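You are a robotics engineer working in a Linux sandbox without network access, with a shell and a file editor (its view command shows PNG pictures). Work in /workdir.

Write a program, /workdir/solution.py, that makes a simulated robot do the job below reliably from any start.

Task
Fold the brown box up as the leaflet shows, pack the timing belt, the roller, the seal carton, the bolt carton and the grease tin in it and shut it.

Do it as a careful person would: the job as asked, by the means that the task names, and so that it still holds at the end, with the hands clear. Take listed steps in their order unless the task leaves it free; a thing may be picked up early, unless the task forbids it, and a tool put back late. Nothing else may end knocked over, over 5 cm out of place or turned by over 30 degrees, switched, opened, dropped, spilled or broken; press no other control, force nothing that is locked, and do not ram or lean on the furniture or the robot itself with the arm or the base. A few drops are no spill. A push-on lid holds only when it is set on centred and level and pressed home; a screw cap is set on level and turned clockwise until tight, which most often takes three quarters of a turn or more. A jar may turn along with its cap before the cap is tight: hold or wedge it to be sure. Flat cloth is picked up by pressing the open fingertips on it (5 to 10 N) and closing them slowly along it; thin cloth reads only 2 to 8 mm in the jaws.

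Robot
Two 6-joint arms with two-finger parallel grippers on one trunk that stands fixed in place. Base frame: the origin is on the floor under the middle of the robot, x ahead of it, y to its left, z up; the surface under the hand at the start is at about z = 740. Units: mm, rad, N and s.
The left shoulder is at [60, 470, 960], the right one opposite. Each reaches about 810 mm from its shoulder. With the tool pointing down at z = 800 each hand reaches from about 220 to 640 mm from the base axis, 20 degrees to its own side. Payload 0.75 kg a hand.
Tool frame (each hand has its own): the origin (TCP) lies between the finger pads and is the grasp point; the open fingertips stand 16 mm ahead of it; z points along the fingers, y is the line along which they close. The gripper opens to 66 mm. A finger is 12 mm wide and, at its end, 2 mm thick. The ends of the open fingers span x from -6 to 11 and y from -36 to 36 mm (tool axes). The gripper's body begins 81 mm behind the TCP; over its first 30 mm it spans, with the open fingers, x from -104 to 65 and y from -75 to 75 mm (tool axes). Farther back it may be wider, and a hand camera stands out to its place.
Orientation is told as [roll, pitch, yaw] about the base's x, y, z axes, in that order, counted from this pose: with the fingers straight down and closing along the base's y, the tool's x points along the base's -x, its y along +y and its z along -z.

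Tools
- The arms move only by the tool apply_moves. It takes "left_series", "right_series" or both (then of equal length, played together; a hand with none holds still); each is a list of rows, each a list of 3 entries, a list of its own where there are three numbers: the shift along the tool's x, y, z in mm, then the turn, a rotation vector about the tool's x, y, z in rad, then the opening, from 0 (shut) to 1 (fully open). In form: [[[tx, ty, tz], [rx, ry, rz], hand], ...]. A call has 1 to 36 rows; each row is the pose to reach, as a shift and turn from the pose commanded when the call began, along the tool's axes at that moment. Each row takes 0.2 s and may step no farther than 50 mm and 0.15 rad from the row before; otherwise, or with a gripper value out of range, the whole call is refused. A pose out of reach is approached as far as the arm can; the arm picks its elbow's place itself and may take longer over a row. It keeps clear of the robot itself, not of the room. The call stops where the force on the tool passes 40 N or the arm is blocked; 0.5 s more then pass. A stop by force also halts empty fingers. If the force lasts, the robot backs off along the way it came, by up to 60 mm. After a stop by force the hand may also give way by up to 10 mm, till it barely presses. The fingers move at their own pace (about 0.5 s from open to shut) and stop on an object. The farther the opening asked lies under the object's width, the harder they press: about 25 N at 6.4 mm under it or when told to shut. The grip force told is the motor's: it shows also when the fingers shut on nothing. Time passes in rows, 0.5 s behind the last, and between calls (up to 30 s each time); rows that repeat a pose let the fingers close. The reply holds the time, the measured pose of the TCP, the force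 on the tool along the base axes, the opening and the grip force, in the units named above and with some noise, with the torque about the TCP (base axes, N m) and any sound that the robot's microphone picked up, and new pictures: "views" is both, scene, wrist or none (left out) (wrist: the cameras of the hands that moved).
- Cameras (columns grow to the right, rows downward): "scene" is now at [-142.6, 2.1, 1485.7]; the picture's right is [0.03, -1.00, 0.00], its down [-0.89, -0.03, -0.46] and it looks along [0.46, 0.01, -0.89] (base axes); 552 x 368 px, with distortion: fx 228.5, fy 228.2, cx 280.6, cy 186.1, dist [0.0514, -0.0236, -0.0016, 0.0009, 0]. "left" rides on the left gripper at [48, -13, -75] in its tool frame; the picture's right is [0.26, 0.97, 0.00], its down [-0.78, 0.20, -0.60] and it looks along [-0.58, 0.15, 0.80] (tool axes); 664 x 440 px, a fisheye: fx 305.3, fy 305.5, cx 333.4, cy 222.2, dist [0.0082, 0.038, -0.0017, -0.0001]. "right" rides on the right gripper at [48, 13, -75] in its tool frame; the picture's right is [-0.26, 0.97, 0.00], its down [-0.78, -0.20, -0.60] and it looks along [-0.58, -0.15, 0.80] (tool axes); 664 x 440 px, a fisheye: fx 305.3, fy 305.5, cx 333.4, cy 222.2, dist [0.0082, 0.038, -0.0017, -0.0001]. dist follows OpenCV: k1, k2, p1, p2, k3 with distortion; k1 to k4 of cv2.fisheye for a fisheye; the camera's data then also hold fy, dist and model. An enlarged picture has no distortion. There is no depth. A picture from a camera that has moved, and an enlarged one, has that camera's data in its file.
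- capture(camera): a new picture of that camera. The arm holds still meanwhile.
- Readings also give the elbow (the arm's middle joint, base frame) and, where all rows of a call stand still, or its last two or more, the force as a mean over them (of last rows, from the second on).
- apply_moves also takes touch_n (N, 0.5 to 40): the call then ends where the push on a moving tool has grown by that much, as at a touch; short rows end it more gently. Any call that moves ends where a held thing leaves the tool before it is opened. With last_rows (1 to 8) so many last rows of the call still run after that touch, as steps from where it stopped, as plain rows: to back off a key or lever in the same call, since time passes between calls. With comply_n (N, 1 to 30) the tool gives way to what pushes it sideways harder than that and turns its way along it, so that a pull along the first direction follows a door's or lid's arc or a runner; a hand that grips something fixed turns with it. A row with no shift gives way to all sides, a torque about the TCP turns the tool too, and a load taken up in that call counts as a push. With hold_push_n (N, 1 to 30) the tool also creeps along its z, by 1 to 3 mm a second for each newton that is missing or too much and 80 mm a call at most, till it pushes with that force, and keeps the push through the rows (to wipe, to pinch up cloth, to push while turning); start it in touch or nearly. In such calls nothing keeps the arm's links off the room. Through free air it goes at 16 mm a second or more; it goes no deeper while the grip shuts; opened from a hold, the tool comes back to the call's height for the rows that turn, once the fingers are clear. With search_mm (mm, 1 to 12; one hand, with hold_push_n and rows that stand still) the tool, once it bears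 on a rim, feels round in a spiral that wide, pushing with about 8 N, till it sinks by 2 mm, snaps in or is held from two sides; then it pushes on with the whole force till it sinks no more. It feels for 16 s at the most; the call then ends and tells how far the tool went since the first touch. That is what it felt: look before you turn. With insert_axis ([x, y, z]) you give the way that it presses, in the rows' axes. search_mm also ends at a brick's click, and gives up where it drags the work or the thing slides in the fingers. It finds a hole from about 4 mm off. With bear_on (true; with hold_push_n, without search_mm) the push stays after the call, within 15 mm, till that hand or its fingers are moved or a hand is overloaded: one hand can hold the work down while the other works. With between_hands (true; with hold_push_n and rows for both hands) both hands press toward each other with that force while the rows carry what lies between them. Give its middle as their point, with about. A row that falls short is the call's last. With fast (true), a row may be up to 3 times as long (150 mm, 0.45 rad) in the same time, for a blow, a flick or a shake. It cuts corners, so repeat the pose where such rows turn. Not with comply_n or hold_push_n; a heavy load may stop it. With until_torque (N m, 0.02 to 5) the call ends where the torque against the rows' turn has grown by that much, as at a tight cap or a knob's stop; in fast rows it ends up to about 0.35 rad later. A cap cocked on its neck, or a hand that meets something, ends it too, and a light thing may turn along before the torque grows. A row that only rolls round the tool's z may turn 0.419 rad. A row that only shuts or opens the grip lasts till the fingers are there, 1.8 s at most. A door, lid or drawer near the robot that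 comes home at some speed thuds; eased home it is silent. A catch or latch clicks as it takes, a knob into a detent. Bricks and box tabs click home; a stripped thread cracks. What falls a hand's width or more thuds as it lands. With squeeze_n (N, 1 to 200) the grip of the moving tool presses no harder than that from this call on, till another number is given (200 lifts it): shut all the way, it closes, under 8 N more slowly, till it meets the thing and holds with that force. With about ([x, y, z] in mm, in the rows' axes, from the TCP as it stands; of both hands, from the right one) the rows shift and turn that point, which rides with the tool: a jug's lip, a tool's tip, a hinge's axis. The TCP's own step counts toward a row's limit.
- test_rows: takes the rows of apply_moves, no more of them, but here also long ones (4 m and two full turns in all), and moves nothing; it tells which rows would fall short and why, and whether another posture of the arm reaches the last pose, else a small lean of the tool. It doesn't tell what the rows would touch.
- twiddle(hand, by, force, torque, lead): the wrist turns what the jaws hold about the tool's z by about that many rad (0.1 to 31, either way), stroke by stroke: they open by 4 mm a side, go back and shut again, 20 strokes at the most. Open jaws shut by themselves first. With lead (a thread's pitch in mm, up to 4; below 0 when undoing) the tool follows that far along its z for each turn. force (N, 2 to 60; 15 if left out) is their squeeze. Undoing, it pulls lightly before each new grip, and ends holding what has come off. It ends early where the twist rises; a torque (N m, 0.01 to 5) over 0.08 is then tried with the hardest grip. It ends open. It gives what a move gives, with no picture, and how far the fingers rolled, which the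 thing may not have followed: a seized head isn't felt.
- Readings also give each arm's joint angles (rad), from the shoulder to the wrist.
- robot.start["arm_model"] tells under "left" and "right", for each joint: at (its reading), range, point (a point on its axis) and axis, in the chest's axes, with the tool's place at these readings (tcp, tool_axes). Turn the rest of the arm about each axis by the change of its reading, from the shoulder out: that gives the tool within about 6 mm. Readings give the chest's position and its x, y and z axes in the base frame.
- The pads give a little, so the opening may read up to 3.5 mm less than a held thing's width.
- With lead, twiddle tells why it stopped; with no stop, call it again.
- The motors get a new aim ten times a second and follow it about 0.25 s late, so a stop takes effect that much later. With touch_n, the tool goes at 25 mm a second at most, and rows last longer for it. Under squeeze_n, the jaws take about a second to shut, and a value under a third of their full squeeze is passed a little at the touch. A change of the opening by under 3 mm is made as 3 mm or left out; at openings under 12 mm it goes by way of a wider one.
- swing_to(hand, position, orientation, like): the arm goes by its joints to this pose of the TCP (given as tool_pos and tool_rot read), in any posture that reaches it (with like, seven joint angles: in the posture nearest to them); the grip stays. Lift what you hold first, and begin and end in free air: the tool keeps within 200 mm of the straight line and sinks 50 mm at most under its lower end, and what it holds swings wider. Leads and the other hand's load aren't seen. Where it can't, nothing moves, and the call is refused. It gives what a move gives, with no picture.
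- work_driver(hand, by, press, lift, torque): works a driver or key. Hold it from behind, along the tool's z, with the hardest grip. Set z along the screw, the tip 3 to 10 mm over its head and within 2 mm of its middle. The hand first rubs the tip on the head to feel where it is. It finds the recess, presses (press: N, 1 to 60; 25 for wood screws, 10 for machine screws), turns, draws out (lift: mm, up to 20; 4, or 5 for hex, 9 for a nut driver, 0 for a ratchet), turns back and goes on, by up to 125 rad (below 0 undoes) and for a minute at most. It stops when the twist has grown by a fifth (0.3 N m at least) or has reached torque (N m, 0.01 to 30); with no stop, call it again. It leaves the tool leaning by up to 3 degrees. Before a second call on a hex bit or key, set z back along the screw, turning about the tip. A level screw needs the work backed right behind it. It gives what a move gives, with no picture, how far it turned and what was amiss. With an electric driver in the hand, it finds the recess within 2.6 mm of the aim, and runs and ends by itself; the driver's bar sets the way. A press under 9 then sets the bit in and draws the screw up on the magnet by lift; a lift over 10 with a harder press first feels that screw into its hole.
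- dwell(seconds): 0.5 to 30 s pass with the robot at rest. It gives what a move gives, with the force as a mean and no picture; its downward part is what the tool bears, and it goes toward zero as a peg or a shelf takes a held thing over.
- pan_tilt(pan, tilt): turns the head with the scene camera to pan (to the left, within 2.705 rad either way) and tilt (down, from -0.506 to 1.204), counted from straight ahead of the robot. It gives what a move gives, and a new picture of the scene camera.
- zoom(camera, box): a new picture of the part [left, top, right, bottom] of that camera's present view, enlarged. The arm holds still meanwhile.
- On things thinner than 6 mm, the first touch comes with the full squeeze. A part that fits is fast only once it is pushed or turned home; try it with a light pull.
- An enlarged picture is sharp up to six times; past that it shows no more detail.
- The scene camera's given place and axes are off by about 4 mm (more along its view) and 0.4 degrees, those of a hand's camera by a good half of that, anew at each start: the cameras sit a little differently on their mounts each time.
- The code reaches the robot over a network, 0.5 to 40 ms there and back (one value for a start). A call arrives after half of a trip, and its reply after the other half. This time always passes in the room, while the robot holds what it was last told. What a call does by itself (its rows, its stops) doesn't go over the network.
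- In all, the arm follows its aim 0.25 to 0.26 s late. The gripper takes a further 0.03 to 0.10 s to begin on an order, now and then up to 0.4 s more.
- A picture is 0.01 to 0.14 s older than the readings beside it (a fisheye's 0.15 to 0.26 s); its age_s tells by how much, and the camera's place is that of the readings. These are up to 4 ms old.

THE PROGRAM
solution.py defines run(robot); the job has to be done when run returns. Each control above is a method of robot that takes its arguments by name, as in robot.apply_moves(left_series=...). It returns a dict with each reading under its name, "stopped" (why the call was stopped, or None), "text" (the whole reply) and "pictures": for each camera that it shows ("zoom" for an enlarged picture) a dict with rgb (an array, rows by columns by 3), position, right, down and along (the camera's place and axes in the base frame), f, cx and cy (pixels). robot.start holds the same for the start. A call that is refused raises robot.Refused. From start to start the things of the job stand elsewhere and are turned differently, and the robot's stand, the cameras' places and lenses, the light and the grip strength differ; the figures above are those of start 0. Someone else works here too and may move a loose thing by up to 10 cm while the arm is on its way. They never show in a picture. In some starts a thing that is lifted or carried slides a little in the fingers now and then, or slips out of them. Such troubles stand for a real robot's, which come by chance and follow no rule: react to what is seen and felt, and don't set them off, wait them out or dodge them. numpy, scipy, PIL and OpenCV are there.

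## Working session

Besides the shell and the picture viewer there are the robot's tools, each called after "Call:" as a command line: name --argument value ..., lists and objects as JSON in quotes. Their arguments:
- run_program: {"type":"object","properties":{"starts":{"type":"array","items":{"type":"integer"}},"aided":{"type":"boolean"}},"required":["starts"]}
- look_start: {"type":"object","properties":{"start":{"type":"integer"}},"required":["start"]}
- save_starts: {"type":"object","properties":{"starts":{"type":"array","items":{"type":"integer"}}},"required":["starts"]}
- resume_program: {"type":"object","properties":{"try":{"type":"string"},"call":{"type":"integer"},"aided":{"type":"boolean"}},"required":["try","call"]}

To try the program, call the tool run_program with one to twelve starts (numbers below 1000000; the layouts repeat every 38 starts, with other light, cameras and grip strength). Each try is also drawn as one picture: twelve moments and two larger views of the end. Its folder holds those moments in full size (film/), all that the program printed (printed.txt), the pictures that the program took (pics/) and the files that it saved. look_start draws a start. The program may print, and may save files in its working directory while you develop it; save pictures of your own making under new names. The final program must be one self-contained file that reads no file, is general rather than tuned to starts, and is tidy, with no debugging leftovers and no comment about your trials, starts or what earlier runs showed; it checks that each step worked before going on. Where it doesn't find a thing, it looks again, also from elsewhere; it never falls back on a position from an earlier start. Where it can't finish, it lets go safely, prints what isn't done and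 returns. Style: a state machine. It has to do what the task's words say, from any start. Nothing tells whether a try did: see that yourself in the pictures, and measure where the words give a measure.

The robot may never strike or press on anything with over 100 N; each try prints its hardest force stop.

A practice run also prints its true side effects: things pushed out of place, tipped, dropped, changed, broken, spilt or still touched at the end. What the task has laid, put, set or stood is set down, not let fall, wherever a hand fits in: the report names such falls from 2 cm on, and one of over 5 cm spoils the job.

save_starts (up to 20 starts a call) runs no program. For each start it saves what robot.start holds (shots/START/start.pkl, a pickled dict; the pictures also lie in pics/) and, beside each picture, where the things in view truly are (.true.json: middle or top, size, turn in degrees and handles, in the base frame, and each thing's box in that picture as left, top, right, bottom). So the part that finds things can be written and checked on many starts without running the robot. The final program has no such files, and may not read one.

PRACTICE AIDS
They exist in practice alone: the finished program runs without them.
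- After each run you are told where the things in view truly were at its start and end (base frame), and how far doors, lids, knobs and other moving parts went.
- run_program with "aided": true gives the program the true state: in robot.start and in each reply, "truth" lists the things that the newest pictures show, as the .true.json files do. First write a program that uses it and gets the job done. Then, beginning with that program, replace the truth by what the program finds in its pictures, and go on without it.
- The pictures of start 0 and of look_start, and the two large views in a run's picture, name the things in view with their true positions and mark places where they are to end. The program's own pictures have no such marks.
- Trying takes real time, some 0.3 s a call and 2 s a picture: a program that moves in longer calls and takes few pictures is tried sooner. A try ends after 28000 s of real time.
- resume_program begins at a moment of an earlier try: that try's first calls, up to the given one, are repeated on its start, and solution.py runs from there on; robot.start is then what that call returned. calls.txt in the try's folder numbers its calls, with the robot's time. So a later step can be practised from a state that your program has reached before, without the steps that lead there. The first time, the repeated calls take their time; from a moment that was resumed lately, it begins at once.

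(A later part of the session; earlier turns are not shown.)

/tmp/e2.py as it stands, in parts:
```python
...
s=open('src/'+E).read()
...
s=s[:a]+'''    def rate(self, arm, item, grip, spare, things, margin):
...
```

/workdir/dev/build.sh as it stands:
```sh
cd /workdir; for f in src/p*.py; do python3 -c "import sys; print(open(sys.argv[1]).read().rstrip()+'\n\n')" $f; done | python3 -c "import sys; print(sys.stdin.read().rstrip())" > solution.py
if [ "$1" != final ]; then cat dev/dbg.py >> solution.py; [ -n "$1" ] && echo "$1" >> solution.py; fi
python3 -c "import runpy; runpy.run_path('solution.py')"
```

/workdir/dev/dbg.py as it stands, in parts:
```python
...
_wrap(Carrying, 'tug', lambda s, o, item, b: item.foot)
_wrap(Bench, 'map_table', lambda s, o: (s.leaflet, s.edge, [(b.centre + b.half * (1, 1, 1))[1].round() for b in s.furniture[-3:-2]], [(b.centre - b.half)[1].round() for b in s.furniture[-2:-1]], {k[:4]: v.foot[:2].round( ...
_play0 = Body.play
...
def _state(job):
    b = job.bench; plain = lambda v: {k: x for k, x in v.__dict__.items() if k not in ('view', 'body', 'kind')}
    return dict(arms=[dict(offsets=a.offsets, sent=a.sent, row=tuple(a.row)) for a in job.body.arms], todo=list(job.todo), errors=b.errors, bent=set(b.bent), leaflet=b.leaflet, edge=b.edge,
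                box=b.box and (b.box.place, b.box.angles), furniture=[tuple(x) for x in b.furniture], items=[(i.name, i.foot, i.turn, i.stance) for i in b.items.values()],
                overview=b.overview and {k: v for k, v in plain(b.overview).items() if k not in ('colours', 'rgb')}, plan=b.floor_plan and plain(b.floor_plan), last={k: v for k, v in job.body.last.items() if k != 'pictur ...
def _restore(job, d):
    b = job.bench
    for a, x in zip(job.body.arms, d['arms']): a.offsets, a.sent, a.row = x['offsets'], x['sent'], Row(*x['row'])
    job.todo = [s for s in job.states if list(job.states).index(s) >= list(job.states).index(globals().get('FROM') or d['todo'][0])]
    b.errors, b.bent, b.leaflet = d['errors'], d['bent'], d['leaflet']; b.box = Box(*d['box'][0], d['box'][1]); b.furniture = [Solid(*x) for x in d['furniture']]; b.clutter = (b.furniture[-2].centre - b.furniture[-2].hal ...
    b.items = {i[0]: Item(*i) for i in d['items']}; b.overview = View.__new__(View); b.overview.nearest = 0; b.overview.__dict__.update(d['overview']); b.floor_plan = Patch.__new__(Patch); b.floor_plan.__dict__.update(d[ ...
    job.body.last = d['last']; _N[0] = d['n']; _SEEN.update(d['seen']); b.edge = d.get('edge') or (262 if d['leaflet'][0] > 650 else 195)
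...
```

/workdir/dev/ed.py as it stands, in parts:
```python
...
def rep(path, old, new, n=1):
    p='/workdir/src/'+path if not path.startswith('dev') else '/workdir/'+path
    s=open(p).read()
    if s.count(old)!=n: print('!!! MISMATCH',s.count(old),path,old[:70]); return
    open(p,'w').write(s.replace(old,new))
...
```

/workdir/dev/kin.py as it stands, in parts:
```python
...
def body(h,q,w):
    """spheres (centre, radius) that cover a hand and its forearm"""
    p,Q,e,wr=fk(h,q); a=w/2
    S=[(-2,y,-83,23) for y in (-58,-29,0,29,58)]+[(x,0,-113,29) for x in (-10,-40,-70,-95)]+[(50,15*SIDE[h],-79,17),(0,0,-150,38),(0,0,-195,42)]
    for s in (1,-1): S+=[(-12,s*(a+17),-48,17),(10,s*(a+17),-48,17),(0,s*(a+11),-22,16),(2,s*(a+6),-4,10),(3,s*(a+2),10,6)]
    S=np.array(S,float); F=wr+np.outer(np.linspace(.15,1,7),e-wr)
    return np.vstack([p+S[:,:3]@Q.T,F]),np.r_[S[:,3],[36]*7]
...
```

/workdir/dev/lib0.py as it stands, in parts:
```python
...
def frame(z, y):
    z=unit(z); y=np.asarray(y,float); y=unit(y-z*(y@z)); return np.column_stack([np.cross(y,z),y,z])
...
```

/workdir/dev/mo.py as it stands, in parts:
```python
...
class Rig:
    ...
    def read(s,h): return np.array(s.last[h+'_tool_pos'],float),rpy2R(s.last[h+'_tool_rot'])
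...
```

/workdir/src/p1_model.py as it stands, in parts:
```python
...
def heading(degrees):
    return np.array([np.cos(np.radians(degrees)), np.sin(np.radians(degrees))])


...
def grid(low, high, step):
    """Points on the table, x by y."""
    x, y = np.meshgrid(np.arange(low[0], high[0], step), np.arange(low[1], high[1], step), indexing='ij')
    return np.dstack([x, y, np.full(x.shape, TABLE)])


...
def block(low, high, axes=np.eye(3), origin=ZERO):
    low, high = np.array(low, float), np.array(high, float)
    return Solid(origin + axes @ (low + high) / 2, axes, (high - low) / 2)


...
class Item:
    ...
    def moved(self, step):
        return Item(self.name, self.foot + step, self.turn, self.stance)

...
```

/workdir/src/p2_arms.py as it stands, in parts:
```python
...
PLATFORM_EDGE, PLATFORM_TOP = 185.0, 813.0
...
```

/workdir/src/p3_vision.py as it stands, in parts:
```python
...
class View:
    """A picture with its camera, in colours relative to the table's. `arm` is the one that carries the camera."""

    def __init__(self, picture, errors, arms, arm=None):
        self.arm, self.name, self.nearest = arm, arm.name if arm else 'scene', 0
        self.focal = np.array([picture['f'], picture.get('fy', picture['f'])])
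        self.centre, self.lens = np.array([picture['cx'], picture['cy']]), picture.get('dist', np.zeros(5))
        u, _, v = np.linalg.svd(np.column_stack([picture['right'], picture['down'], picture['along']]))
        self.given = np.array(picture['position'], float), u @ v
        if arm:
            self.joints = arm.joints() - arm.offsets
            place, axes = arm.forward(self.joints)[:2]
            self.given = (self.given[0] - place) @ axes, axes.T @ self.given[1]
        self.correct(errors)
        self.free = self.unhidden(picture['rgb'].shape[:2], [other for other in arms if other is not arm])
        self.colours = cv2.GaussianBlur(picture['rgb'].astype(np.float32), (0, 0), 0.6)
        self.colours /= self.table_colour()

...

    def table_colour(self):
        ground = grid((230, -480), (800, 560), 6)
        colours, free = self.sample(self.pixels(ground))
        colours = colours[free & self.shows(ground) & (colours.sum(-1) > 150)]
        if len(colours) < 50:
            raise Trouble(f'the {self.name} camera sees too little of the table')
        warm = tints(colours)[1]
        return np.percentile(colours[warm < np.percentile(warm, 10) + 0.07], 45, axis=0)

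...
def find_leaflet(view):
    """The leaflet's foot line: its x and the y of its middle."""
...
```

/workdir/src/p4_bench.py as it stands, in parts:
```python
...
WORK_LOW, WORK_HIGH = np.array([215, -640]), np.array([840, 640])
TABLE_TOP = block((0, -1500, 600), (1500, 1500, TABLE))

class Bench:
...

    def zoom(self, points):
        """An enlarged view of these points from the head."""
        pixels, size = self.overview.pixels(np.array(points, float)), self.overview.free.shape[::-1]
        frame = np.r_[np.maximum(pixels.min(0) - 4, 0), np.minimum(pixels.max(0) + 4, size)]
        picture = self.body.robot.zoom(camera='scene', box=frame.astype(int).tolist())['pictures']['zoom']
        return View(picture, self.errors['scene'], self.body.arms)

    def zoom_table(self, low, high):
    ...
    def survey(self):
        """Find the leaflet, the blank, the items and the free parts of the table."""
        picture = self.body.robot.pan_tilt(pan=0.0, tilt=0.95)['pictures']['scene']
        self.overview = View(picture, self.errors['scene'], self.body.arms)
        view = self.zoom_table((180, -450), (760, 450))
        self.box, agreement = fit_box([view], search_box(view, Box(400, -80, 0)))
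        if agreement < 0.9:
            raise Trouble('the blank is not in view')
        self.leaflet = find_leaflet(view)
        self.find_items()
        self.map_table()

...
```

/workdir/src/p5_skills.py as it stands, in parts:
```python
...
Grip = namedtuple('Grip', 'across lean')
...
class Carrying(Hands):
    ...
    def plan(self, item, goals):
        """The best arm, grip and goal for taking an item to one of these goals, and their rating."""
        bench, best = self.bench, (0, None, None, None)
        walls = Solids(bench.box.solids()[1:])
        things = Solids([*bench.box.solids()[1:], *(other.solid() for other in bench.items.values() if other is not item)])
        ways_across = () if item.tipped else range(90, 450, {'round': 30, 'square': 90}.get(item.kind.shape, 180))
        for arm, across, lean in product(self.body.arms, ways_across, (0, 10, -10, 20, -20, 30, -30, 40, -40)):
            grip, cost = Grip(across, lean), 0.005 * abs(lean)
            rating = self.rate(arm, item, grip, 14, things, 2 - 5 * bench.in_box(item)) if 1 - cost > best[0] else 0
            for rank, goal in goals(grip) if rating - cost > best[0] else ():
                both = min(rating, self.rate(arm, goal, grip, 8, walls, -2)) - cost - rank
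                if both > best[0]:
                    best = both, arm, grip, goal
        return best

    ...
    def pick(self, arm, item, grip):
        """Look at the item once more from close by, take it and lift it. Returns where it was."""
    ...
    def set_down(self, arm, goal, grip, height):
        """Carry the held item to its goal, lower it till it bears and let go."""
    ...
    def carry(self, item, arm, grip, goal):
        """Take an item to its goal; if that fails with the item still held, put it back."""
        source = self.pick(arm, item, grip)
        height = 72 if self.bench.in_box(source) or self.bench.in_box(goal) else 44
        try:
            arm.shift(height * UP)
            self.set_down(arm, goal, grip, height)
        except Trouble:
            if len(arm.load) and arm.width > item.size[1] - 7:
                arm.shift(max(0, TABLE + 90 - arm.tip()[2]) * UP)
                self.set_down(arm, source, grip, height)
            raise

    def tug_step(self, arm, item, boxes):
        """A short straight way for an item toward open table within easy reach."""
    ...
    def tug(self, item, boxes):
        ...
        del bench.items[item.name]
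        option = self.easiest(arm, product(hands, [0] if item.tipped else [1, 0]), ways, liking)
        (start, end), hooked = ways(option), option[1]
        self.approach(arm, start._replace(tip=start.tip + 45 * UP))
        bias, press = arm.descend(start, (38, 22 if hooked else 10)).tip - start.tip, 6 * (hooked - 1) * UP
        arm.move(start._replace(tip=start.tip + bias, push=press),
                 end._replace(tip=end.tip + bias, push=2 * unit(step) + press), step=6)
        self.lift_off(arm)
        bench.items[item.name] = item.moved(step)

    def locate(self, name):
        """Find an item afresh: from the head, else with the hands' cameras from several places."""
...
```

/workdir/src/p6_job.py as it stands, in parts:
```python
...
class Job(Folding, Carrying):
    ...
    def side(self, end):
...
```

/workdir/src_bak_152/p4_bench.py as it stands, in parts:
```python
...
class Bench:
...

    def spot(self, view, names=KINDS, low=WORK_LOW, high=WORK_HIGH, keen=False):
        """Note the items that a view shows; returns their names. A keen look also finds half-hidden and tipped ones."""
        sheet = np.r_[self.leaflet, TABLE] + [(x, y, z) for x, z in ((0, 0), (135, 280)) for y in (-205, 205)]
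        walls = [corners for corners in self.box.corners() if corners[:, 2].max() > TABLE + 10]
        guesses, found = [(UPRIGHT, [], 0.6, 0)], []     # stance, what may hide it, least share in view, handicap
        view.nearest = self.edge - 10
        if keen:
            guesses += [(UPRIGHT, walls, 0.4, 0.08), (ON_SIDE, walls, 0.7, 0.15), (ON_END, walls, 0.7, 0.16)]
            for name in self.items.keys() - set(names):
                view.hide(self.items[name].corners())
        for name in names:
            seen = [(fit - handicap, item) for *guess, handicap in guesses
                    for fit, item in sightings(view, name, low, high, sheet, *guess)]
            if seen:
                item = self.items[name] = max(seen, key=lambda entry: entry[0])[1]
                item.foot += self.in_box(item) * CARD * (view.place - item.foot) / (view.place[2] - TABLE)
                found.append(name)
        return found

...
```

```bash
cd /workdir && cp -r src src_bak_156 && cat dev/ed.py && grep -n "clutter\|WORK_LOW\|WORK_HIGH\|View(" src/*.py dev/dbg.py | cut -c1-190; grep -h "map_table" runs/152_start*/printed.txt | cut -c1-90 | awk 'NR%2==0'
```

```text
import sys
def rep(path, old, new, n=1):
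    p='/workdir/src/'+path if not path.startswith('dev') else '/workdir/'+path
    s=open(p).read()
    if s.count(old)!=n: print('!!! MISMATCH',s.count(old),path,old[:70]); return
    open(p,'w').write(s.replace(old,new))
A,B,C,D,E,F='p1_model.py','p2_arms.py','p3_vision.py','p4_bench.py','p5_skills.py','p6_job.py'
src/p4_bench.py:3:WORK_LOW, WORK_HIGH = np.array([215, -640]), np.array([840, 640])
src/p4_bench.py:14:        self.edge, self.clutter = PLATFORM_EDGE, WORK_HIGH[1]     # the table's front edge; where its bare part ends in y
src/p4_bench.py:30:        return View(picture, self.errors['scene'], self.body.arms)
src/p4_bench.py:41:        return View(self.body.last['pictures'][arm.name], self.errors[arm.name], self.body.arms, arm)
src/p4_bench.py:48:        self.overview = View(picture, self.errors['scene'], self.body.arms)
src/p4_bench.py:68:        self.clutter = left = y[(y > middle + 350) & (bare < 0.85)].min(initial=800)
src/p4_bench.py:78:    def spot(self, view, names=KINDS, low=WORK_LOW, high=(WORK_HIGH[0], np.inf), keen=False):
src/p4_bench.py:83:        view.nearest, high = self.edge - 10, (high[0], min(high[1], self.clutter))
src/p4_bench.py:100:        parts = [(WORK_LOW, (WORK_HIGH[0], -150)), ((WORK_LOW[0], 100), WORK_HIGH), ((200, -300), (700, 300))]
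dev/dbg.py:99:    b.errors, b.bent, b.leaflet = d['errors'], d['bent'], d['leaflet']; b.box = Box(*d['box'][0], d['box'][1]); b.furniture = [Solid(*x) for x in d['furniture']]; b.clutter = (
  map_table[58] (array([568., -83.]), np.float64(195.0), [np.float64(-690.0)], [np.float64
  map_table[58] (array([ 624., -160.]), np.float64(195.0), [np.float64(-802.0)], [np.float
  map_table[58] (array([636.,   1.]), np.float64(195.0), [np.float64(-738.0)], [np.float64
  map_table[58] (array([618.,  -9.]), np.float64(195.0), [np.float64(-694.0)], [np.float64
  map_table[58] (array([672., 112.]), np.float64(258.0), [np.float64(-620.0)], [np.float64
  map_table[58] (array([682.,  60.]), np.float64(266.0), [np.float64(-620.0)], [np.float64
  map_table[58] (array([536., -61.]), np.float64(195.0), [np.float64(-738.0)], [np.float64
  map_table[59] (array([568., -77.]), np.float64(195.0), [np.float64(-742.0)], [np.float64
  map_table[59] (array([586., -73.]), np.float64(195.0), [np.float64(-742.0)], [np.float64
  map_table[58] (array([624., -54.]), np.float64(195.0), [np.float64(-742.0)], [np.float64
  map_table[58] (array([684.,  21.]), np.float64(262.0), [np.float64(-642.0)], [np.float64
  map_table[58] (array([664.,  45.]), np.float64(262.0), [np.float64(-620.0)], [np.float64
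```

```bash
cd /workdir && cat > /tmp/e1.py <<'EOF'
exec(open('/workdir/dev/ed.py').read())
rep(C, '''    """A picture with its camera, in colours relative to the table's. `arm` is the one that carries the camera."""

    def __init__(self, picture, errors, arms, arm=None):''',
'''    """A picture with its camera, in colours relative to the table's at the points `ground`. `arm` carries the camera."""

    def __init__(self, picture, errors, ground, arms, arm):''')
rep(C, "self.colours /= self.table_colour()", "self.colours /= self.table_colour(ground)")
rep(C, '''    def table_colour(self):
        ground = grid((230, -480), (800, 560), 6)
''', '''    def table_colour(self, ground):
''')
rep(D, "np.array([215, -640]), np.array([840, 640])", "np.array([215, -700]), np.array([840, 640])")
rep(D, '''        self.edge, self.clutter = PLATFORM_EDGE, WORK_HIGH[1]     # the table's front edge; where its bare part ends in y
''', '''        self.edge, self.ends = PLATFORM_EDGE, ANYWHERE     # the table's front edge; where its bare part ends in y
        self.ground = grid((230, -480), (800, 560), 6)     # points that show the table's colour
''')
rep(D, "TABLE_TOP = block(", "ANYWHERE = WORK_LOW[1], WORK_HIGH[1]\nTABLE_TOP = block(")
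rep(D, '''    def zoom(self, points):
''', '''    def view(self, picture, arm=None):
        return View(picture, self.errors[arm.name if arm else 'scene'], self.ground, self.body.arms, arm)

    def zoom(self, points):
''')
rep(D, '''        picture = self.body.robot.zoom(camera='scene', box=frame.astype(int).tolist())['pictures']['zoom']
        return View(picture, self.errors['scene'], self.body.arms)
''', '''        return self.view(self.body.robot.zoom(camera='scene', box=frame.astype(int).tolist())['pictures']['zoom'])
''')
rep(D, "return View(self.body.last['pictures'][arm.name], self.errors[arm.name], self.body.arms, arm)", "return self.view(self.body.last['pictures'][arm.name], arm)")
rep(D, '''        picture = self.body.robot.pan_tilt(pan=0.0, tilt=0.95)['pictures']['scene']
        self.overview = View(picture, self.errors['scene'], self.body.arms)
''', '''        self.overview = self.view(self.body.robot.pan_tilt(pan=0.0, tilt=0.95)['pictures']['scene'])
''')
rep(D, '''        self.leaflet = find_leaflet(view)
''', '''        self.leaflet, self.ends = find_leaflet(view), ANYWHERE
''')
rep(D, '''        self.clutter = left = y[(y > middle + 350) & (bare < 0.85)].min(initial=800)
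''', '''        left = y[(y > middle + 350) & (bare < 0.85)].min(initial=800)
        self.ends, self.ground = (right, left), grid((230, right + 20), (800, left), 6)
''')
rep(D, "low=WORK_LOW, high=(WORK_HIGH[0], np.inf), keen=False):", "low=(WORK_LOW[0], -np.inf), high=(WORK_HIGH[0], np.inf), keen=False):")
rep(D, '''        view.nearest, high = self.edge - 10, (high[0], min(high[1], self.clutter))
''', '''        view.nearest = self.edge - 10
        low, high = ((x, np.clip(y, *self.ends)) for x, y in (low, high))
''')
rep('dev/dbg.py', "b.clutter = (b.furniture[-2].centre - b.furniture[-2].half)[1]", "b.ends, b.ground = d['ends'], d['ground']")
rep('dev/dbg.py', "leaflet=b.leaflet, edge=b.edge,", "leaflet=b.leaflet, edge=b.edge, ends=b.ends, ground=b.ground,")
rep('dev/dbg.py', "(s.leaflet, s.edge, [(b.centre", "(s.leaflet, s.edge, np.array(s.ends), [(b.centre")
EOF
python3 /tmp/e1.py; sed -n 1,110p src/p4_bench.py; grep -n "class Carrying" -A6 src/p5_skills.py
```

```text
# ------------------------------------------------------------------------------------------- the bench

WORK_LOW, WORK_HIGH = np.array([215, -700]), np.array([840, 640])
ANYWHERE = WORK_LOW[1], WORK_HIGH[1]
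TABLE_TOP = block((0, -1500, 600), (1500, 1500, TABLE))


class Bench:
    """What is known about the table and the things on it, and the ways of looking at them."""

    def __init__(self, body):
        self.body = body
        self.errors = {'scene': np.zeros(6), 'left': np.zeros(12), 'right': np.zeros(12)}
        self.overview = self.box = self.leaflet = self.floor_plan = None
        self.edge, self.ends = PLATFORM_EDGE, ANYWHERE     # the table's front edge; where its bare part ends in y
        self.ground = grid((230, -480), (800, 560), 6)     # points that show the table's colour
        self.furniture = [*OWN_BODY, block((520, -1500, 600), (1500, 1500, 1100))]
        self.items, self.bent, self.doubted, self.agreement = {}, set(), ZERO, 0

    def solids(self, box=False):
        """The furniture and the items, and on request the table and the box."""
        solids = self.furniture + [item.solid() for item in self.items.values()]
        return Solids(solids + ([TABLE_TOP, *self.box.solids()] if box else []))

    # ---- pictures

    def view(self, picture, arm=None):
        return View(picture, self.errors[arm.name if arm else 'scene'], self.ground, self.body.arms, arm)

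    def zoom(self, points):
        """An enlarged view of these points from the head."""
        pixels, size = self.overview.pixels(np.array(points, float)), self.overview.free.shape[::-1]
        frame = np.r_[np.maximum(pixels.min(0) - 4, 0), np.minimum(pixels.max(0) + 4, size)]
        return self.view(self.body.robot.zoom(camera='scene', box=frame.astype(int).tolist())['pictures']['zoom'])

    def zoom_table(self, low, high):
        return self.zoom(list(product((low[0], high[0]), (low[1], high[1]), (TABLE, TABLE + 30))))

    def zoom_box(self):
        corners = np.vstack(self.box.corners())
        return self.zoom([*corners, *(self.box.at(x, y, 0) for x in (-200, 200) for y in (-260, 430))])

    def wrist(self, arm):
        arm.wait(0.4, views='wrist')
        return self.view(self.body.last['pictures'][arm.name], arm)

    # ---- the room

    def survey(self):
        """Find the leaflet, the blank, the items and the free parts of the table."""
        self.overview = self.view(self.body.robot.pan_tilt(pan=0.0, tilt=0.95)['pictures']['scene'])
        view = self.zoom_table((180, -450), (760, 450))
        self.box, agreement = fit_box([view], search_box(view, Box(400, -80, 0)))
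        if agreement < 0.9:
            raise Trouble('the blank is not in view')
        self.leaflet, self.ends = find_leaflet(view), ANYWHERE
        self.find_items()
        self.map_table()

    def map_table(self):
        """Find the table's front edge, its bare parts and the furniture round it."""
        plan = Patch(self.overview, (200, -800), (900, 800), 4, is_table)
        things = plan.cover(self.box.corners() + [item.corners() for item in self.items.values()])
        plan.marked |= cv2.dilate(things, np.ones((7, 7))) > 0
        self.floor_plan, (foot, middle) = plan, self.leaflet
        x, y = plan.ground[:, 0, 0], plan.ground[0, :, 1]
        off_table = plan.marked[:, (y > -350) & (y < 450)].mean(1) < 0.85
        self.edge = x[off_table & (x > 236) & (x < 280)].max(initial=PLATFORM_EDGE) + 10
        bare = plan.marked[(x > max(foot - 330, 280)) & (x < foot + 120)].mean(0)
        right = y[(y < -400) & (bare < 0.5)].max(initial=-800)
        left = y[(y > middle + 350) & (bare < 0.85)].min(initial=800)
        self.ends, self.ground = (right, left), grid((230, right + 20), (800, left), 6)
        self.furniture = [
            *OWN_BODY,
            block((0, -215, 0), (60, 215, 310), pitch(np.radians(26)), np.array([foot, middle, TABLE])),
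            block((foot + 40, middle - 215, TABLE), (foot + 300, middle + 215, TABLE + 80)),
            block((foot + 260, -1500, 0), (1500, 1500, 2000)),
            block((0, -1500, 0), (1500, min(right - 90, -620), 970)),
            block((250, left, 0), (1500, 1500, TABLE + 35)),
            block((foot - 120, left + 100, 0), (1500, 1500, TABLE + 320))]

    def spot(self, view, names=KINDS, low=(WORK_LOW[0], -np.inf), high=(WORK_HIGH[0], np.inf), keen=False):
        """Note the items that a view shows; returns their names. A keen look also finds half-hidden and tipped ones."""
        sheet = np.r_[self.leaflet, TABLE] + [(x, y, z) for x, z in ((0, 0), (135, 280)) for y in (-205, 205)]
        walls = [corners for corners in self.box.corners() if corners[:, 2].max() > TABLE + 10]
        guesses, found = [(UPRIGHT, [], 0.6, 0)], []     # stance, what may hide it, least share in view, handicap
        view.nearest = self.edge - 10
        low, high = ((x, np.clip(y, *self.ends)) for x, y in (low, high))
        if keen:
            guesses += [(UPRIGHT, walls, 0.4, 0.08), (ON_SIDE, walls, 0.7, 0.15), (ON_END, walls, 0.7, 0.16)]
            for name in self.items.keys() - set(names):
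                view.hide(self.items[name].corners())
        for name in names:
            seen = [(fit - handicap, item) for *guess, handicap in guesses
                    for fit, item in sightings(view, name, low, high, sheet, *guess)]
            if seen:
                item = self.items[name] = max(seen, key=lambda entry: entry[0])[1]
                item.foot += self.in_box(item) * CARD * (view.place - item.foot) / (view.place[2] - TABLE)
                found.append(name)
        return found

    def find_items(self, names=KINDS, keen=False):
        """Look over the table from the head, part by part, until these items are found; returns the missing ones."""
        missing = list(names)
        parts = [(WORK_LOW, (WORK_HIGH[0], -150)), ((WORK_LOW[0], 100), WORK_HIGH), ((200, -300), (700, 300))]
        if len(missing) == 1 and missing[0] in self.items:
            foot = self.items[missing[0]].foot[:2]
            parts.insert(0, (foot - 150, foot + 150))
        for low, high in parts:
            if missing:
507:class Carrying(Hands):
508-    """Picking the items up and setting them down."""
509-
510-    @staticmethod
511-    def grasp(item, grip, opening=OPEN):
512-        closing = np.r_[heading(np.degrees(item.turn) + grip.across), 0]
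513-        axes = rotation(closing * np.radians(grip.lean)) @ tool_axes(closing)
```

```bash
cd /workdir && cat > /tmp/e2.py <<'EOF'
exec(open('/workdir/dev/ed.py').read())
rep(D, "low=(WORK_LOW[0], -np.inf), high=(WORK_HIGH[0], np.inf), keen=False):", "low=WORK_LOW, high=WORK_HIGH, keen=False):")
rep(E, '''    """Picking the items up and setting them down."""

''', '''    """Picking the items up and setting them down."""

    def __init__(self, body, bench):
        super().__init__(body, bench)
        self.misses = []     # the closing directions of the grips that have failed in a row

''')
rep(E, '''        """The best arm, grip and goal for taking an item to one of these goals, and their rating."""
''', '''        """The best arm, grip and goal for taking an item to one of these goals, and their rating.

        A grip that has failed twice is marked down, so that the hand looks at the item and takes it from another side.
        """
''')
rep(E, '''            grip, cost = Grip(across, lean), 0.005 * abs(lean)
''', '''            failed = sum(heading(np.degrees(item.turn) + across) @ miss > 0.8 for miss in self.misses)
            grip, cost = Grip(across, lean), 0.005 * abs(lean) + 0.3 * max(0, failed - 1)
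''')
rep(E, '''        source = self.pick(arm, item, grip)
''', '''        self.misses.append(heading(np.degrees(item.turn) + grip.across))
        source = self.pick(arm, item, grip)
''')
rep(E, '''                self.set_down(arm, source, grip, height)
            raise
''', '''                self.set_down(arm, source, grip, height)
            raise
        self.misses.clear()
''')
rep(E, '''        bench.items[item.name] = item.moved(step)
''', '''        bench.items[item.name] = item.moved(step)
        self.misses.clear()
''')
EOF
python3 /tmp/e2.py; sh dev/build.sh "MAX_FAIL=12"; awk 'length>124' src/*.py | wc -l; awk 'length>120' src/*.py | wc -l
```

```text
2
21
```

Call:
run_program --starts '[36,74,26,116,126,29,35,37]' --aided true

```text
start 36: the program ran to its end; ended at 1688 s after 924 calls; force stops 0; side effects: none; picture: runs/157_start36/film.png
truly, at the start (base frame, mm): brown box middle [391.0, -202.0, 741.0], turned -7.0 degrees; timing belt middle [538.0, -569.0, 753.0], turned -77.0 degrees; brown box inside top [392.0, -200.0, 743.0], turned -7.0 degrees; roller middle [419.0, -463.0, 753.0], turned 9.0 degrees; seal carton middle [385.0, 229.0, 751.0], turned -95.0 degrees; bolt carton middle [386.0, 317.0, 752.0], turned 109.0 degrees; grease tin middle [540.0, 199.0, 752.0], turned 140.0 degrees; brown box left lid wing middle [306.0, 40.0, 741.0], turned to 0.0 degrees (shut 90.0, open 0.0); brown box lid middle [421.0, 22.0, 741.0], turned to 0.0 degrees (shut 90.0, open 0.0); brown box lid flap middle [434.0, 127.0, 741.0], turned to 0.0 degrees (shut 90.0, open 0.0); brown box left back ear middle [282.0, -72.0, 741.0], turned to 0.0 degrees (shut 90.0, open 0.0); brown box back wall middle [406.0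, -87.0, 741.0], turned to -0.0 degrees (shut 90.0, open 0.0); brown box right lid wing middle [536.0, 10.0, 741.0], turned to 0.0 degrees (shut 90.0, open 0.0); brown box front wall middle [377.0, -317.0, 741.0], turned to -0.0 degrees (shut 90.0, open 0.0); brown box wall top middle [373.0, -344.0, 741.0], turned to -0.0 degrees (shut 90.0, open 0.0); brown box inner wall middle [370.0, -371.0, 741.0], turned to 0.0 degrees (shut 90.0, open 0.0)
truly, at the end (base frame, mm): brown box middle [385.0, -23.0, 741.0], turned 1.0 degrees; brown box inside top [385.0, -21.0, 743.0], turned 1.0 degrees; grease tin middle [445.0, 15.0, 755.0], turned -128.0 degrees; scrap tray middle [475.0, 610.0, 753.0], turned -90.0 degrees; vice jaw middle [233.0, -880.0, 950.0], slid to -0.0 (shut 0.0, open 80.0); vice screw bar middle [158.0, -880.0, 926.0], turned to -0.0 degrees (shut 0.0, open 200.0)
truly, parts that move: brown box left lid wing turns from 90 (shut) to 0 (open) degrees: 0 at the start, 0 to 159.4 on the way, 89.5 at the end; brown box lid turns from 90 (shut) to 0 (open) degrees: 0 at the start, -0.3 to 92.7 on the way, 92.7 at the end; brown box lid flap turns from 90 (shut) to 0 (open) degrees: 0 at the start, 0 to 109.1 on the way, 86.9 at the end; brown box left back ear turns from 90 (shut) to 0 (open) degrees: 0 at the start, -76.3 to 159.2 on the way, 89.4 at the end; brown box back wall turns from 90 (shut) to 0 (open) degrees: -0 at the start, -0.2 to 90.5 on the way, 87.4 at the end; brown box right lid wing turns from 90 (shut) to 0 (open) degrees: 0 at the start, 0 to 169 on the way, 89.7 at the end; brown box front wall turns from 90 (shut) to 0 (open) degrees: -0 at the start, -0.2 to 90.6 on the way, 89.4 at the end; brown box wall top turns from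 90 (shut) to 0 (open) degrees: -0 at the start, -0 to 97.7 on the way, 94 at the end

start 74: the program ran to its end; ended at 1758 s after 952 calls; force stops 0; side effects: none; picture: runs/157_start74/film.png
truly, at the start (base frame, mm): brown box middle [391.0, -202.0, 741.0], turned -7.0 degrees; timing belt middle [538.0, -569.0, 753.0], turned -77.0 degrees; brown box inside top [392.0, -200.0, 743.0], turned -7.0 degrees; roller middle [419.0, -463.0, 753.0], turned 9.0 degrees; seal carton middle [385.0, 229.0, 751.0], turned -95.0 degrees; bolt carton middle [386.0, 317.0, 752.0], turned 109.0 degrees; grease tin middle [540.0, 199.0, 752.0], turned 140.0 degrees; brown box inner wall middle [370.0, -371.0, 741.0], turned to 0.0 degrees (shut 90.0, open 0.0); brown box wall top middle [373.0, -344.0, 741.0], turned to -0.0 degrees (shut 90.0, open 0.0); brown box front wall middle [377.0, -317.0, 741.0], turned to -0.0 degrees (shut 90.0, open 0.0); brown box right front ear middle [501.0, -335.0, 741.0], turned to -0.0 degrees (shut 90.0, open 0.0); brown box left lid wing middle [306.0, 40.0, 741.0], turned to 0.0 degrees (shut 90.0, open 0.0); brown box left back ear middle [282.0, -72.0, 741.0], turned to 0.0 degrees (shut 90.0, open 0.0); brown box right side middle [516.0, -218.0, 741.0], turned to 0.0 degrees (shut 90.0, open 0.0); brown box left front ear middle [252.0, -302.0, 741.0], turned to -0.0 degrees (shut 90.0, open 0.0); brown box lid middle [421.0, 22.0, 741.0], turned to 0.0 degrees (shut 90.0, open 0.0)
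truly, at the end (base frame, mm): brown box middle [381.0, -25.0, 741.0], turned 0.0 degrees; brown box inside top [381.0, -23.0, 743.0], turned 0.0 degrees; grease tin middle [442.0, 12.0, 755.0], turned -129.0 degrees; scrap tray middle [475.0, 610.0, 753.0], turned -90.0 degrees; vice jaw middle [233.0, -880.0, 950.0], slid to -0.0 (shut 0.0, open 80.0); vice screw bar middle [158.0, -880.0, 926.0], turned to -0.0 degrees (shut 0.0, open 200.0)
truly, parts that move: brown box inner wall turns from 90 (shut) to 0 (open) degrees: 0 at the start, 0 to 108.5 on the way, 85 at the end; brown box wall top turns from 90 (shut) to 0 (open) degrees: -0 at the start, -0.1 to 97.3 on the way, 94.1 at the end; brown box front wall turns from 90 (shut) to 0 (open) degrees: -0 at the start, -0.2 to 90.6 on the way, 89.4 at the end; brown box right front ear turns from 90 (shut) to 0 (open) degrees: -0 at the start, -75 to 145.3 on the way, 89.6 at the end; brown box left lid wing turns from 90 (shut) to 0 (open) degrees: 0 at the start, 0 to 160.7 on the way, 89.5 at the end; brown box left back ear turns from 90 (shut) to 0 (open) degrees: 0 at the start, -72.7 to 159.8 on the way, 89.4 at the end; brown box right side turns from 90 (shut) to 0 (open) degrees: 0 at the start, 0 to 159.9 on the way, 89.7 at the end; brown box left front ear turns from 90 (shut) to 0 (open) degrees: -0 at the start, -72.8 to 147.2 on the way, 89.6 at the end

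start 26: the program ran to its end; ended at 1715 s after 962 calls; force stops 0; side effects: none; picture: runs/157_start26/film.png
truly, at the start (base frame, mm): brown box middle [321.0, -64.0, 741.0], turned 20.0 degrees; timing belt middle [577.0, -356.0, 753.0], turned 16.0 degrees; brown box inside top [321.0, -62.0, 743.0], turned 20.0 degrees; roller middle [377.0, -410.0, 753.0], turned 27.0 degrees; seal carton middle [520.0, 386.0, 751.0], turned -82.0 degrees; bolt carton middle [410.0, 319.0, 752.0], turned -171.0 degrees; grease tin middle [310.0, 393.0, 752.0], turned 83.0 degrees; brown box right lid wing middle [350.0, 191.0, 741.0], turned to 0.0 degrees (shut 90.0, open 0.0); brown box lid middle [243.0, 148.0, 741.0], turned to -0.0 degrees (shut 90.0, open 0.0); brown box right back ear middle [399.0, 87.0, 741.0], turned to 0.0 degrees (shut 90.0, open 0.0); brown box back wall middle [281.0, 45.0, 741.0], turned to -0.0 degrees (shut 90.0, open 0.0); brown box front wall middle [361.0, -173.0, 741.0], turned to -0.0 degrees (shut 90.0, open 0.0); brown box wall top middle [371.0, -198.0, 741.0], turned to -0.0 degrees (shut 90.0, open 0.0); brown box lid flap middle [206.0, 248.0, 741.0], turned to 0.0 degrees (shut 90.0, open 0.0); brown box left side middle [203.0, -108.0, 741.0], turned to 0.0 degrees (shut 90.0, open 0.0); brown box inner wall middle [380.0, -224.0, 741.0], turned to -0.0 degrees (shut 90.0, open 0.0)
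truly, at the end (base frame, mm): brown box middle [375.0, -25.0, 741.0], turned -2.0 degrees; brown box inside top [375.0, -23.0, 743.0], turned -2.0 degrees; grease tin middle [437.0, 12.0, 755.0], turned -100.0 degrees; vice jaw middle [183.0, -780.0, 950.0], slid to -0.0 (shut 0.0, open 80.0); vice screw bar middle [108.0, -780.0, 926.0], turned to -0.0 degrees (shut 0.0, open 200.0); scrap tray middle [425.0, 710.0, 753.0], turned -90.0 degrees
truly, parts that move: brown box right lid wing turns from 90 (shut) to 0 (open) degrees: 0 at the start, 0 to 163.2 on the way, 94.5 at the end; brown box lid turns from 90 (shut) to 0 (open) degrees: -0 at the start, -0.3 to 92.7 on the way, 92.7 at the end; brown box right back ear turns from 90 (shut) to 0 (open) degrees: 0 at the start, -77.1 to 155.4 on the way, 89.4 at the end; brown box back wall turns from 90 (shut) to 0 (open) degrees: -0 at the start, -0.2 to 90.5 on the way, 87.3 at the end; brown box front wall turns from 90 (shut) to 0 (open) degrees: -0 at the start, -0.2 to 90.6 on the way, 89.4 at the end; brown box wall top turns from 90 (shut) to 0 (open) degrees: -0 at the start, -0.1 to 97.4 on the way, 94 at the end; brown box lid flap turns from 90 (shut) to 0 (open) degrees: 0 at the start, 0 to 106.9 on the way, 86.9 at the end; brown box left side turns from 90 (shut) to 0 (open) degrees: 0 at the start, 0 to 158.9 on the way, 89.7 at the end

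start 116: the program ran to its end; ended at 1869 s after 998 calls; force stops 0; side effects: none; picture: runs/157_start116/film.png
truly, at the start (base frame, mm): brown box middle [449.0, -161.0, 741.0], turned 22.0 degrees; timing belt middle [586.0, -441.0, 753.0], turned 124.0 degrees; brown box inside top [449.0, -160.0, 743.0], turned 22.0 degrees; roller middle [352.0, -389.0, 753.0], turned 175.0 degrees; seal carton middle [553.0, 197.0, 751.0], turned -159.0 degrees; bolt carton middle [350.0, 249.0, 752.0], turned -121.0 degrees; grease tin middle [645.0, 351.0, 752.0], turned 112.0 degrees; brown box wall top middle [503.0, -294.0, 741.0], turned to -0.0 degrees (shut 90.0, open 0.0); brown box front wall middle [492.0, -269.0, 741.0], turned to -0.0 degrees (shut 90.0, open 0.0); brown box left front ear middle [377.0, -317.0, 741.0], turned to -0.0 degrees (shut 90.0, open 0.0); brown box inner wall middle [513.0, -319.0, 741.0], turned to 0.0 degrees (shut 90.0, open 0.0); brown box left side middle [333.0, -208.0, 741.0], turned to 0.0 degrees (shut 90.0, open 0.0); brown box right front ear middle [610.0, -224.0, 741.0], turned to -0.0 degrees (shut 90.0, open 0.0); brown box right side middle [566.0, -115.0, 741.0], turned to 0.0 degrees (shut 90.0, open 0.0); brown box left lid wing middle [257.0, 9.0, 741.0], turned to 0.0 degrees (shut 90.0, open 0.0); brown box lid middle [365.0, 49.0, 741.0], turned to 0.0 degrees (shut 90.0, open 0.0)
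truly, at the end (base frame, mm): brown box middle [380.0, -24.0, 741.0], turned 0.0 degrees; brown box inside top [380.0, -22.0, 743.0], turned 0.0 degrees; roller middle [445.0, -53.0, 756.0], turned -35.0 degrees; seal carton middle [388.0, 13.0, 754.0], turned 90.0 degrees; bolt carton middle [383.0, -56.0, 755.0], turned 91.0 degrees; grease tin middle [442.0, 13.0, 755.0], turned 143.0 degrees; vice jaw middle [283.0, -830.0, 950.0], slid to -0.0 (shut 0.0, open 80.0); vice screw bar middle [208.0, -830.0, 926.0], turned to -0.0 degrees (shut 0.0, open 200.0); scrap tray middle [525.0, 660.0, 753.0], turned -90.0 degrees
truly, parts that move: brown box wall top turns from 90 (shut) to 0 (open) degrees: -0 at the start, -0 to 98.6 on the way, 94 at the end; brown box front wall turns from 90 (shut) to 0 (open) degrees: -0 at the start, -0.2 to 90.7 on the way, 89.4 at the end; brown box left front ear turns from 90 (shut) to 0 (open) degrees: -0 at the start, -71.9 to 147.1 on the way, 89.6 at the end; brown box inner wall turns from 90 (shut) to 0 (open) degrees: 0 at the start, -1 to 109.7 on the way, 85.2 at the end; brown box left side turns from 90 (shut) to 0 (open) degrees: 0 at the start, 0 to 158.9 on the way, 89.7 at the end; brown box right front ear turns from 90 (shut) to 0 (open) degrees: -0 at the start, -74.6 to 146.2 on the way, 89.6 at the end; brown box right side turns from 90 (shut) to 0 (open) degrees: 0 at the start, 0 to 159.8 on the way, 89.7 at the end; brown box left lid wing turns from 90 (shut) to 0 (open) degrees: 0 at the start, 0 to 159.6 on the way, 89.6 at the end

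start 126: the program ran to its end; ended at 1807 s after 957 calls; force stops 0; side effects: none; picture: runs/157_start126/film.png
truly, at the start (base frame, mm): brown box middle [454.0, 13.0, 741.0], turned -14.0 degrees; timing belt middle [588.0, -365.0, 753.0], turned 180.0 degrees; brown box inside top [454.0, 14.0, 743.0], turned -14.0 degrees; roller middle [377.0, -352.0, 753.0], turned -171.0 degrees; seal carton middle [323.0, 458.0, 751.0], turned 128.0 degrees; bolt carton middle [749.0, 354.0, 752.0], turned -71.0 degrees; grease tin middle [671.0, 402.0, 752.0], turned 168.0 degrees; brown box left front ear middle [304.0, -71.0, 741.0], turned to -0.0 degrees (shut 90.0, open 0.0); brown box left side middle [332.0, 43.0, 741.0], turned to 0.0 degrees (shut 90.0, open 0.0); brown box front wall middle [426.0, -100.0, 741.0], turned to -0.0 degrees (shut 90.0, open 0.0); brown box wall top middle [420.0, -126.0, 741.0], turned to -0.0 degrees (shut 90.0, open 0.0); brown box inner wall middle [413.0, -153.0, 741.0], turned to 0.0 degrees (shut 90.0, open 0.0); scrap tray middle [525.0, 810.0, 753.0], turned -90.0 degrees; brown box left back ear middle [359.0, 154.0, 741.0], turned to 0.0 degrees (shut 90.0, open 0.0); brown box right front ear middle [548.0, -131.0, 741.0], turned to -0.0 degrees (shut 90.0, open 0.0); brown box back wall middle [481.0, 125.0, 741.0], turned to -0.0 degrees (shut 90.0, open 0.0)
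truly, at the end (base frame, mm): brown box middle [372.0, -21.0, 741.0], turned -1.0 degrees; brown box inside top [372.0, -20.0, 743.0], turned -1.0 degrees; roller middle [433.0, -51.0, 756.0], turned 14.0 degrees; bolt carton middle [375.0, -54.0, 755.0], turned -90.0 degrees; grease tin middle [433.0, 15.0, 755.0], turned -169.0 degrees; vice jaw middle [283.0, -680.0, 950.0], slid to -0.0 (shut 0.0, open 80.0); vice screw bar middle [208.0, -680.0, 926.0], turned to -0.0 degrees (shut 0.0, open 200.0)
truly, parts that move: brown box left front ear turns from 90 (shut) to 0 (open) degrees: -0 at the start, -74.4 to 148 on the way, 89.6 at the end; brown box left side turns from 90 (shut) to 0 (open) degrees: 0 at the start, 0 to 159.6 on the way, 89.7 at the end; brown box front wall turns from 90 (shut) to 0 (open) degrees: -0 at the start, -0.2 to 90.6 on the way, 89.4 at the end; brown box wall top turns from 90 (shut) to 0 (open) degrees: -0 at the start, -0 to 98.6 on the way, 94.1 at the end; brown box inner wall turns from 90 (shut) to 0 (open) degrees: 0 at the start, 0 to 110 on the way, 85.1 at the end; brown box left back ear turns from 90 (shut) to 0 (open) degrees: 0 at the start, -74.3 to 160.4 on the way, 89.4 at the end; brown box right front ear turns from 90 (shut) to 0 (open) degrees: -0 at the start, -76.6 to 145.1 on the way, 89.6 at the end; brown box back wall turns from 90 (shut) to 0 (open) degrees: -0 at the start, -0.2 to 90.5 on the way, 87.4 at the end

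start 29: the program ran to its end; ended at 1744 s after 962 calls; force stops 0; side effects: none; picture: runs/157_start29/film.png
truly, at the start (base frame, mm): brown box middle [395.0, -95.0, 741.0], turned -3.0 degrees; timing belt middle [595.0, -370.0, 753.0], turned 148.0 degrees; brown box inside top [395.0, -93.0, 743.0], turned -3.0 degrees; roller middle [399.0, -370.0, 753.0], turned 14.0 degrees; seal carton middle [591.0, 353.0, 751.0], turned -133.0 degrees; bolt carton middle [318.0, 371.0, 752.0], turned 151.0 degrees; grease tin middle [624.0, 256.0, 752.0], turned 129.0 degrees; brown box lid middle [405.0, 131.0, 741.0], turned to 0.0 degrees (shut 90.0, open 0.0); brown box lid flap middle [411.0, 237.0, 741.0], turned to 0.0 degrees (shut 90.0, open 0.0); brown box left lid wing middle [290.0, 140.0, 741.0], turned to 0.0 degrees (shut 90.0, open 0.0); brown box right lid wing middle [521.0, 129.0, 741.0], turned to 0.0 degrees (shut 90.0, open 0.0); brown box back wall middle [400.0, 21.0, 741.0], turned to -0.0 degrees (shut 90.0, open 0.0); brown box left front ear middle [264.0, -206.0, 741.0], turned to -0.0 degrees (shut 90.0, open 0.0); brown box front wall middle [389.0, -211.0, 741.0], turned to -0.0 degrees (shut 90.0, open 0.0); brown box left side middle [269.0, -89.0, 741.0], turned to 0.0 degrees (shut 90.0, open 0.0); brown box wall top middle [388.0, -238.0, 741.0], turned to -0.0 degrees (shut 90.0, open 0.0)
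truly, at the end (base frame, mm): brown box middle [382.0, -16.0, 741.0], turned 0.0 degrees; brown box inside top [382.0, -15.0, 743.0], turned 0.0 degrees; grease tin middle [447.0, 23.0, 755.0], turned -22.0 degrees; vice jaw middle [283.0, -780.0, 950.0], slid to -0.0 (shut 0.0, open 80.0); vice screw bar middle [208.0, -780.0, 926.0], turned to -0.0 degrees (shut 0.0, open 200.0); scrap tray middle [525.0, 710.0, 753.0], turned -90.0 degrees
truly, parts that move: brown box lid turns from 90 (shut) to 0 (open) degrees: 0 at the start, -0.3 to 92.8 on the way, 92.8 at the end; brown box lid flap turns from 90 (shut) to 0 (open) degrees: 0 at the start, 0 to 108.4 on the way, 86.8 at the end; brown box left lid wing turns from 90 (shut) to 0 (open) degrees: 0 at the start, 0 to 161.2 on the way, 89.2 at the end; brown box right lid wing turns from 90 (shut) to 0 (open) degrees: 0 at the start, 0 to 165.7 on the way, 87.8 at the end; brown box back wall turns from 90 (shut) to 0 (open) degrees: -0 at the start, -0.2 to 90.5 on the way, 87.3 at the end; brown box left front ear turns from 90 (shut) to 0 (open) degrees: -0 at the start, -67.2 to 148.6 on the way, 89.6 at the end; brown box front wall turns from 90 (shut) to 0 (open) degrees: -0 at the start, -0.2 to 90.6 on the way, 89.4 at the end; brown box left side turns from 90 (shut) to 0 (open) degrees: 0 at the start, 0 to 157 on the way, 89.7 at the end

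start 35: the program ran to its end; ended at 1712 s after 944 calls; force stops 0; side effects: none; picture: runs/157_start35/film.png
truly, at the start (base frame, mm): brown box middle [367.0, -89.0, 741.0], turned 18.0 degrees; timing belt middle [422.0, -440.0, 753.0], turned -18.0 degrees; brown box inside top [366.0, -88.0, 743.0], turned 18.0 degrees; roller middle [298.0, -421.0, 753.0], turned 69.0 degrees; seal carton middle [447.0, 288.0, 751.0], turned -12.0 degrees; bolt carton middle [543.0, 237.0, 752.0], turned 152.0 degrees; grease tin middle [718.0, 226.0, 752.0], turned -92.0 degrees; brown box inner wall middle [418.0, -251.0, 741.0], turned to -0.0 degrees (shut 90.0, open 0.0); brown box wall top middle [410.0, -226.0, 741.0], turned to -0.0 degrees (shut 90.0, open 0.0); brown box front wall middle [402.0, -200.0, 741.0], turned to -0.0 degrees (shut 90.0, open 0.0); brown box right front ear middle [522.0, -163.0, 741.0], turned to -0.0 degrees (shut 90.0, open 0.0); brown box lid middle [298.0, 126.0, 741.0], turned to -0.0 degrees (shut 90.0, open 0.0); brown box back wall middle [332.0, 21.0, 741.0], turned to -0.0 degrees (shut 90.0, open 0.0); brown box left lid wing middle [187.0, 94.0, 741.0], turned to 0.0 degrees (shut 90.0, open 0.0); brown box left front ear middle [283.0, -239.0, 741.0], turned to -0.0 degrees (shut 90.0, open 0.0); brown box left back ear middle [212.0, -18.0, 741.0], turned to 0.0 degrees (shut 90.0, open 0.0)
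truly, at the end (base frame, mm): brown box middle [383.0, -23.0, 741.0], turned 1.0 degrees; brown box inside top [383.0, -21.0, 743.0], turned 1.0 degrees; grease tin middle [447.0, 15.0, 755.0], turned -61.0 degrees; vice jaw middle [233.0, -830.0, 950.0], slid to -0.0 (shut 0.0, open 80.0); vice screw bar middle [158.0, -830.0, 926.0], turned to -0.0 degrees (shut 0.0, open 200.0); scrap tray middle [475.0, 660.0, 753.0], turned -90.0 degrees
truly, parts that move: brown box inner wall turns from 90 (shut) to 0 (open) degrees: -0 at the start, -0 to 132.2 on the way, 88.1 at the end; brown box wall top turns from 90 (shut) to 0 (open) degrees: -0 at the start, -0.1 to 95 on the way, 91 at the end; brown box front wall turns from 90 (shut) to 0 (open) degrees: -0 at the start, -0.2 to 90.6 on the way, 89.4 at the end; brown box right front ear turns from 90 (shut) to 0 (open) degrees: -0 at the start, -76.7 to 148.9 on the way, 89.6 at the end; brown box lid turns from 90 (shut) to 0 (open) degrees: -0 at the start, -0.3 to 92.7 on the way, 92.7 at the end; brown box back wall turns from 90 (shut) to 0 (open) degrees: -0 at the start, -0.2 to 90.5 on the way, 87.3 at the end; brown box left lid wing turns from 90 (shut) to 0 (open) degrees: 0 at the start, 0 to 159.8 on the way, 90.4 at the end; brown box left front ear turns from 90 (shut) to 0 (open) degrees: -0 at the start, -73.1 to 148.2 on the way, 89.6 at the end

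start 37: the program ran to its end; ended at 1956 s after 1035 calls; force stops 0; side effects: none; picture: runs/157_start37/film.png
truly, at the start (base frame, mm): brown box middle [363.0, -47.0, 741.0], turned 36.0 degrees; timing belt middle [634.0, -298.0, 753.0], turned -6.0 degrees; brown box inside top [362.0, -46.0, 743.0], turned 36.0 degrees; roller middle [399.0, -382.0, 753.0], turned -77.0 degrees; seal carton middle [299.0, 372.0, 751.0], turned 113.0 degrees; bolt carton middle [570.0, 272.0, 752.0], turned -138.0 degrees; grease tin middle [519.0, 346.0, 752.0], turned -99.0 degrees; brown box left side middle [261.0, -122.0, 741.0], turned to 0.0 degrees (shut 90.0, open 0.0); brown box left front ear middle [331.0, -216.0, 741.0], turned to -0.0 degrees (shut 90.0, open 0.0); brown box front wall middle [431.0, -141.0, 741.0], turned to -0.0 degrees (shut 90.0, open 0.0); brown box wall top middle [447.0, -163.0, 741.0], turned to -0.0 degrees (shut 90.0, open 0.0); brown box inner wall middle [463.0, -184.0, 741.0], turned to 0.0 degrees (shut 90.0, open 0.0); brown box left back ear middle [193.0, -29.0, 741.0], turned to 0.0 degrees (shut 90.0, open 0.0); brown box right back ear middle [396.0, 120.0, 741.0], turned to 0.0 degrees (shut 90.0, open 0.0); brown box back wall middle [294.0, 46.0, 741.0], turned to -0.0 degrees (shut 90.0, open 0.0); brown box right lid wing middle [320.0, 206.0, 741.0], turned to 0.0 degrees (shut 90.0, open 0.0)
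truly, at the end (base frame, mm): brown box middle [379.0, -24.0, 741.0], turned 0.0 degrees; brown box inside top [379.0, -22.0, 743.0], turned 0.0 degrees; grease tin middle [441.0, 16.0, 755.0], turned 15.0 degrees; vice jaw middle [183.0, -780.0, 950.0], slid to -0.0 (shut 0.0, open 80.0); vice screw bar middle [108.0, -780.0, 926.0], turned to -0.0 degrees (shut 0.0, open 200.0); scrap tray middle [425.0, 710.0, 753.0], turned -90.0 degrees
truly, parts that move: brown box left side turns from 90 (shut) to 0 (open) degrees: 0 at the start, 0 to 158.8 on the way, 89.7 at the end; brown box left front ear turns from 90 (shut) to 0 (open) degrees: -0 at the start, -71.1 to 145.5 on the way, 89.6 at the end; brown box front wall turns from 90 (shut) to 0 (open) degrees: -0 at the start, -0.8 to 90.7 on the way, 89.4 at the end; brown box wall top turns from 90 (shut) to 0 (open) degrees: -0 at the start, -0 to 96.4 on the way, 93.9 at the end; brown box inner wall turns from 90 (shut) to 0 (open) degrees: 0 at the start, -0.5 to 109.6 on the way, 85.2 at the end; brown box left back ear turns from 90 (shut) to 0 (open) degrees: 0 at the start, -71.1 to 157.7 on the way, 90 at the end; brown box right back ear turns from 90 (shut) to 0 (open) degrees: 0 at the start, -65.9 to 154.7 on the way, 89.4 at the end; brown box back wall turns from 90 (shut) to 0 (open) degrees: -0 at the start, -0.2 to 90.5 on the way, 87.4 at the end
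```

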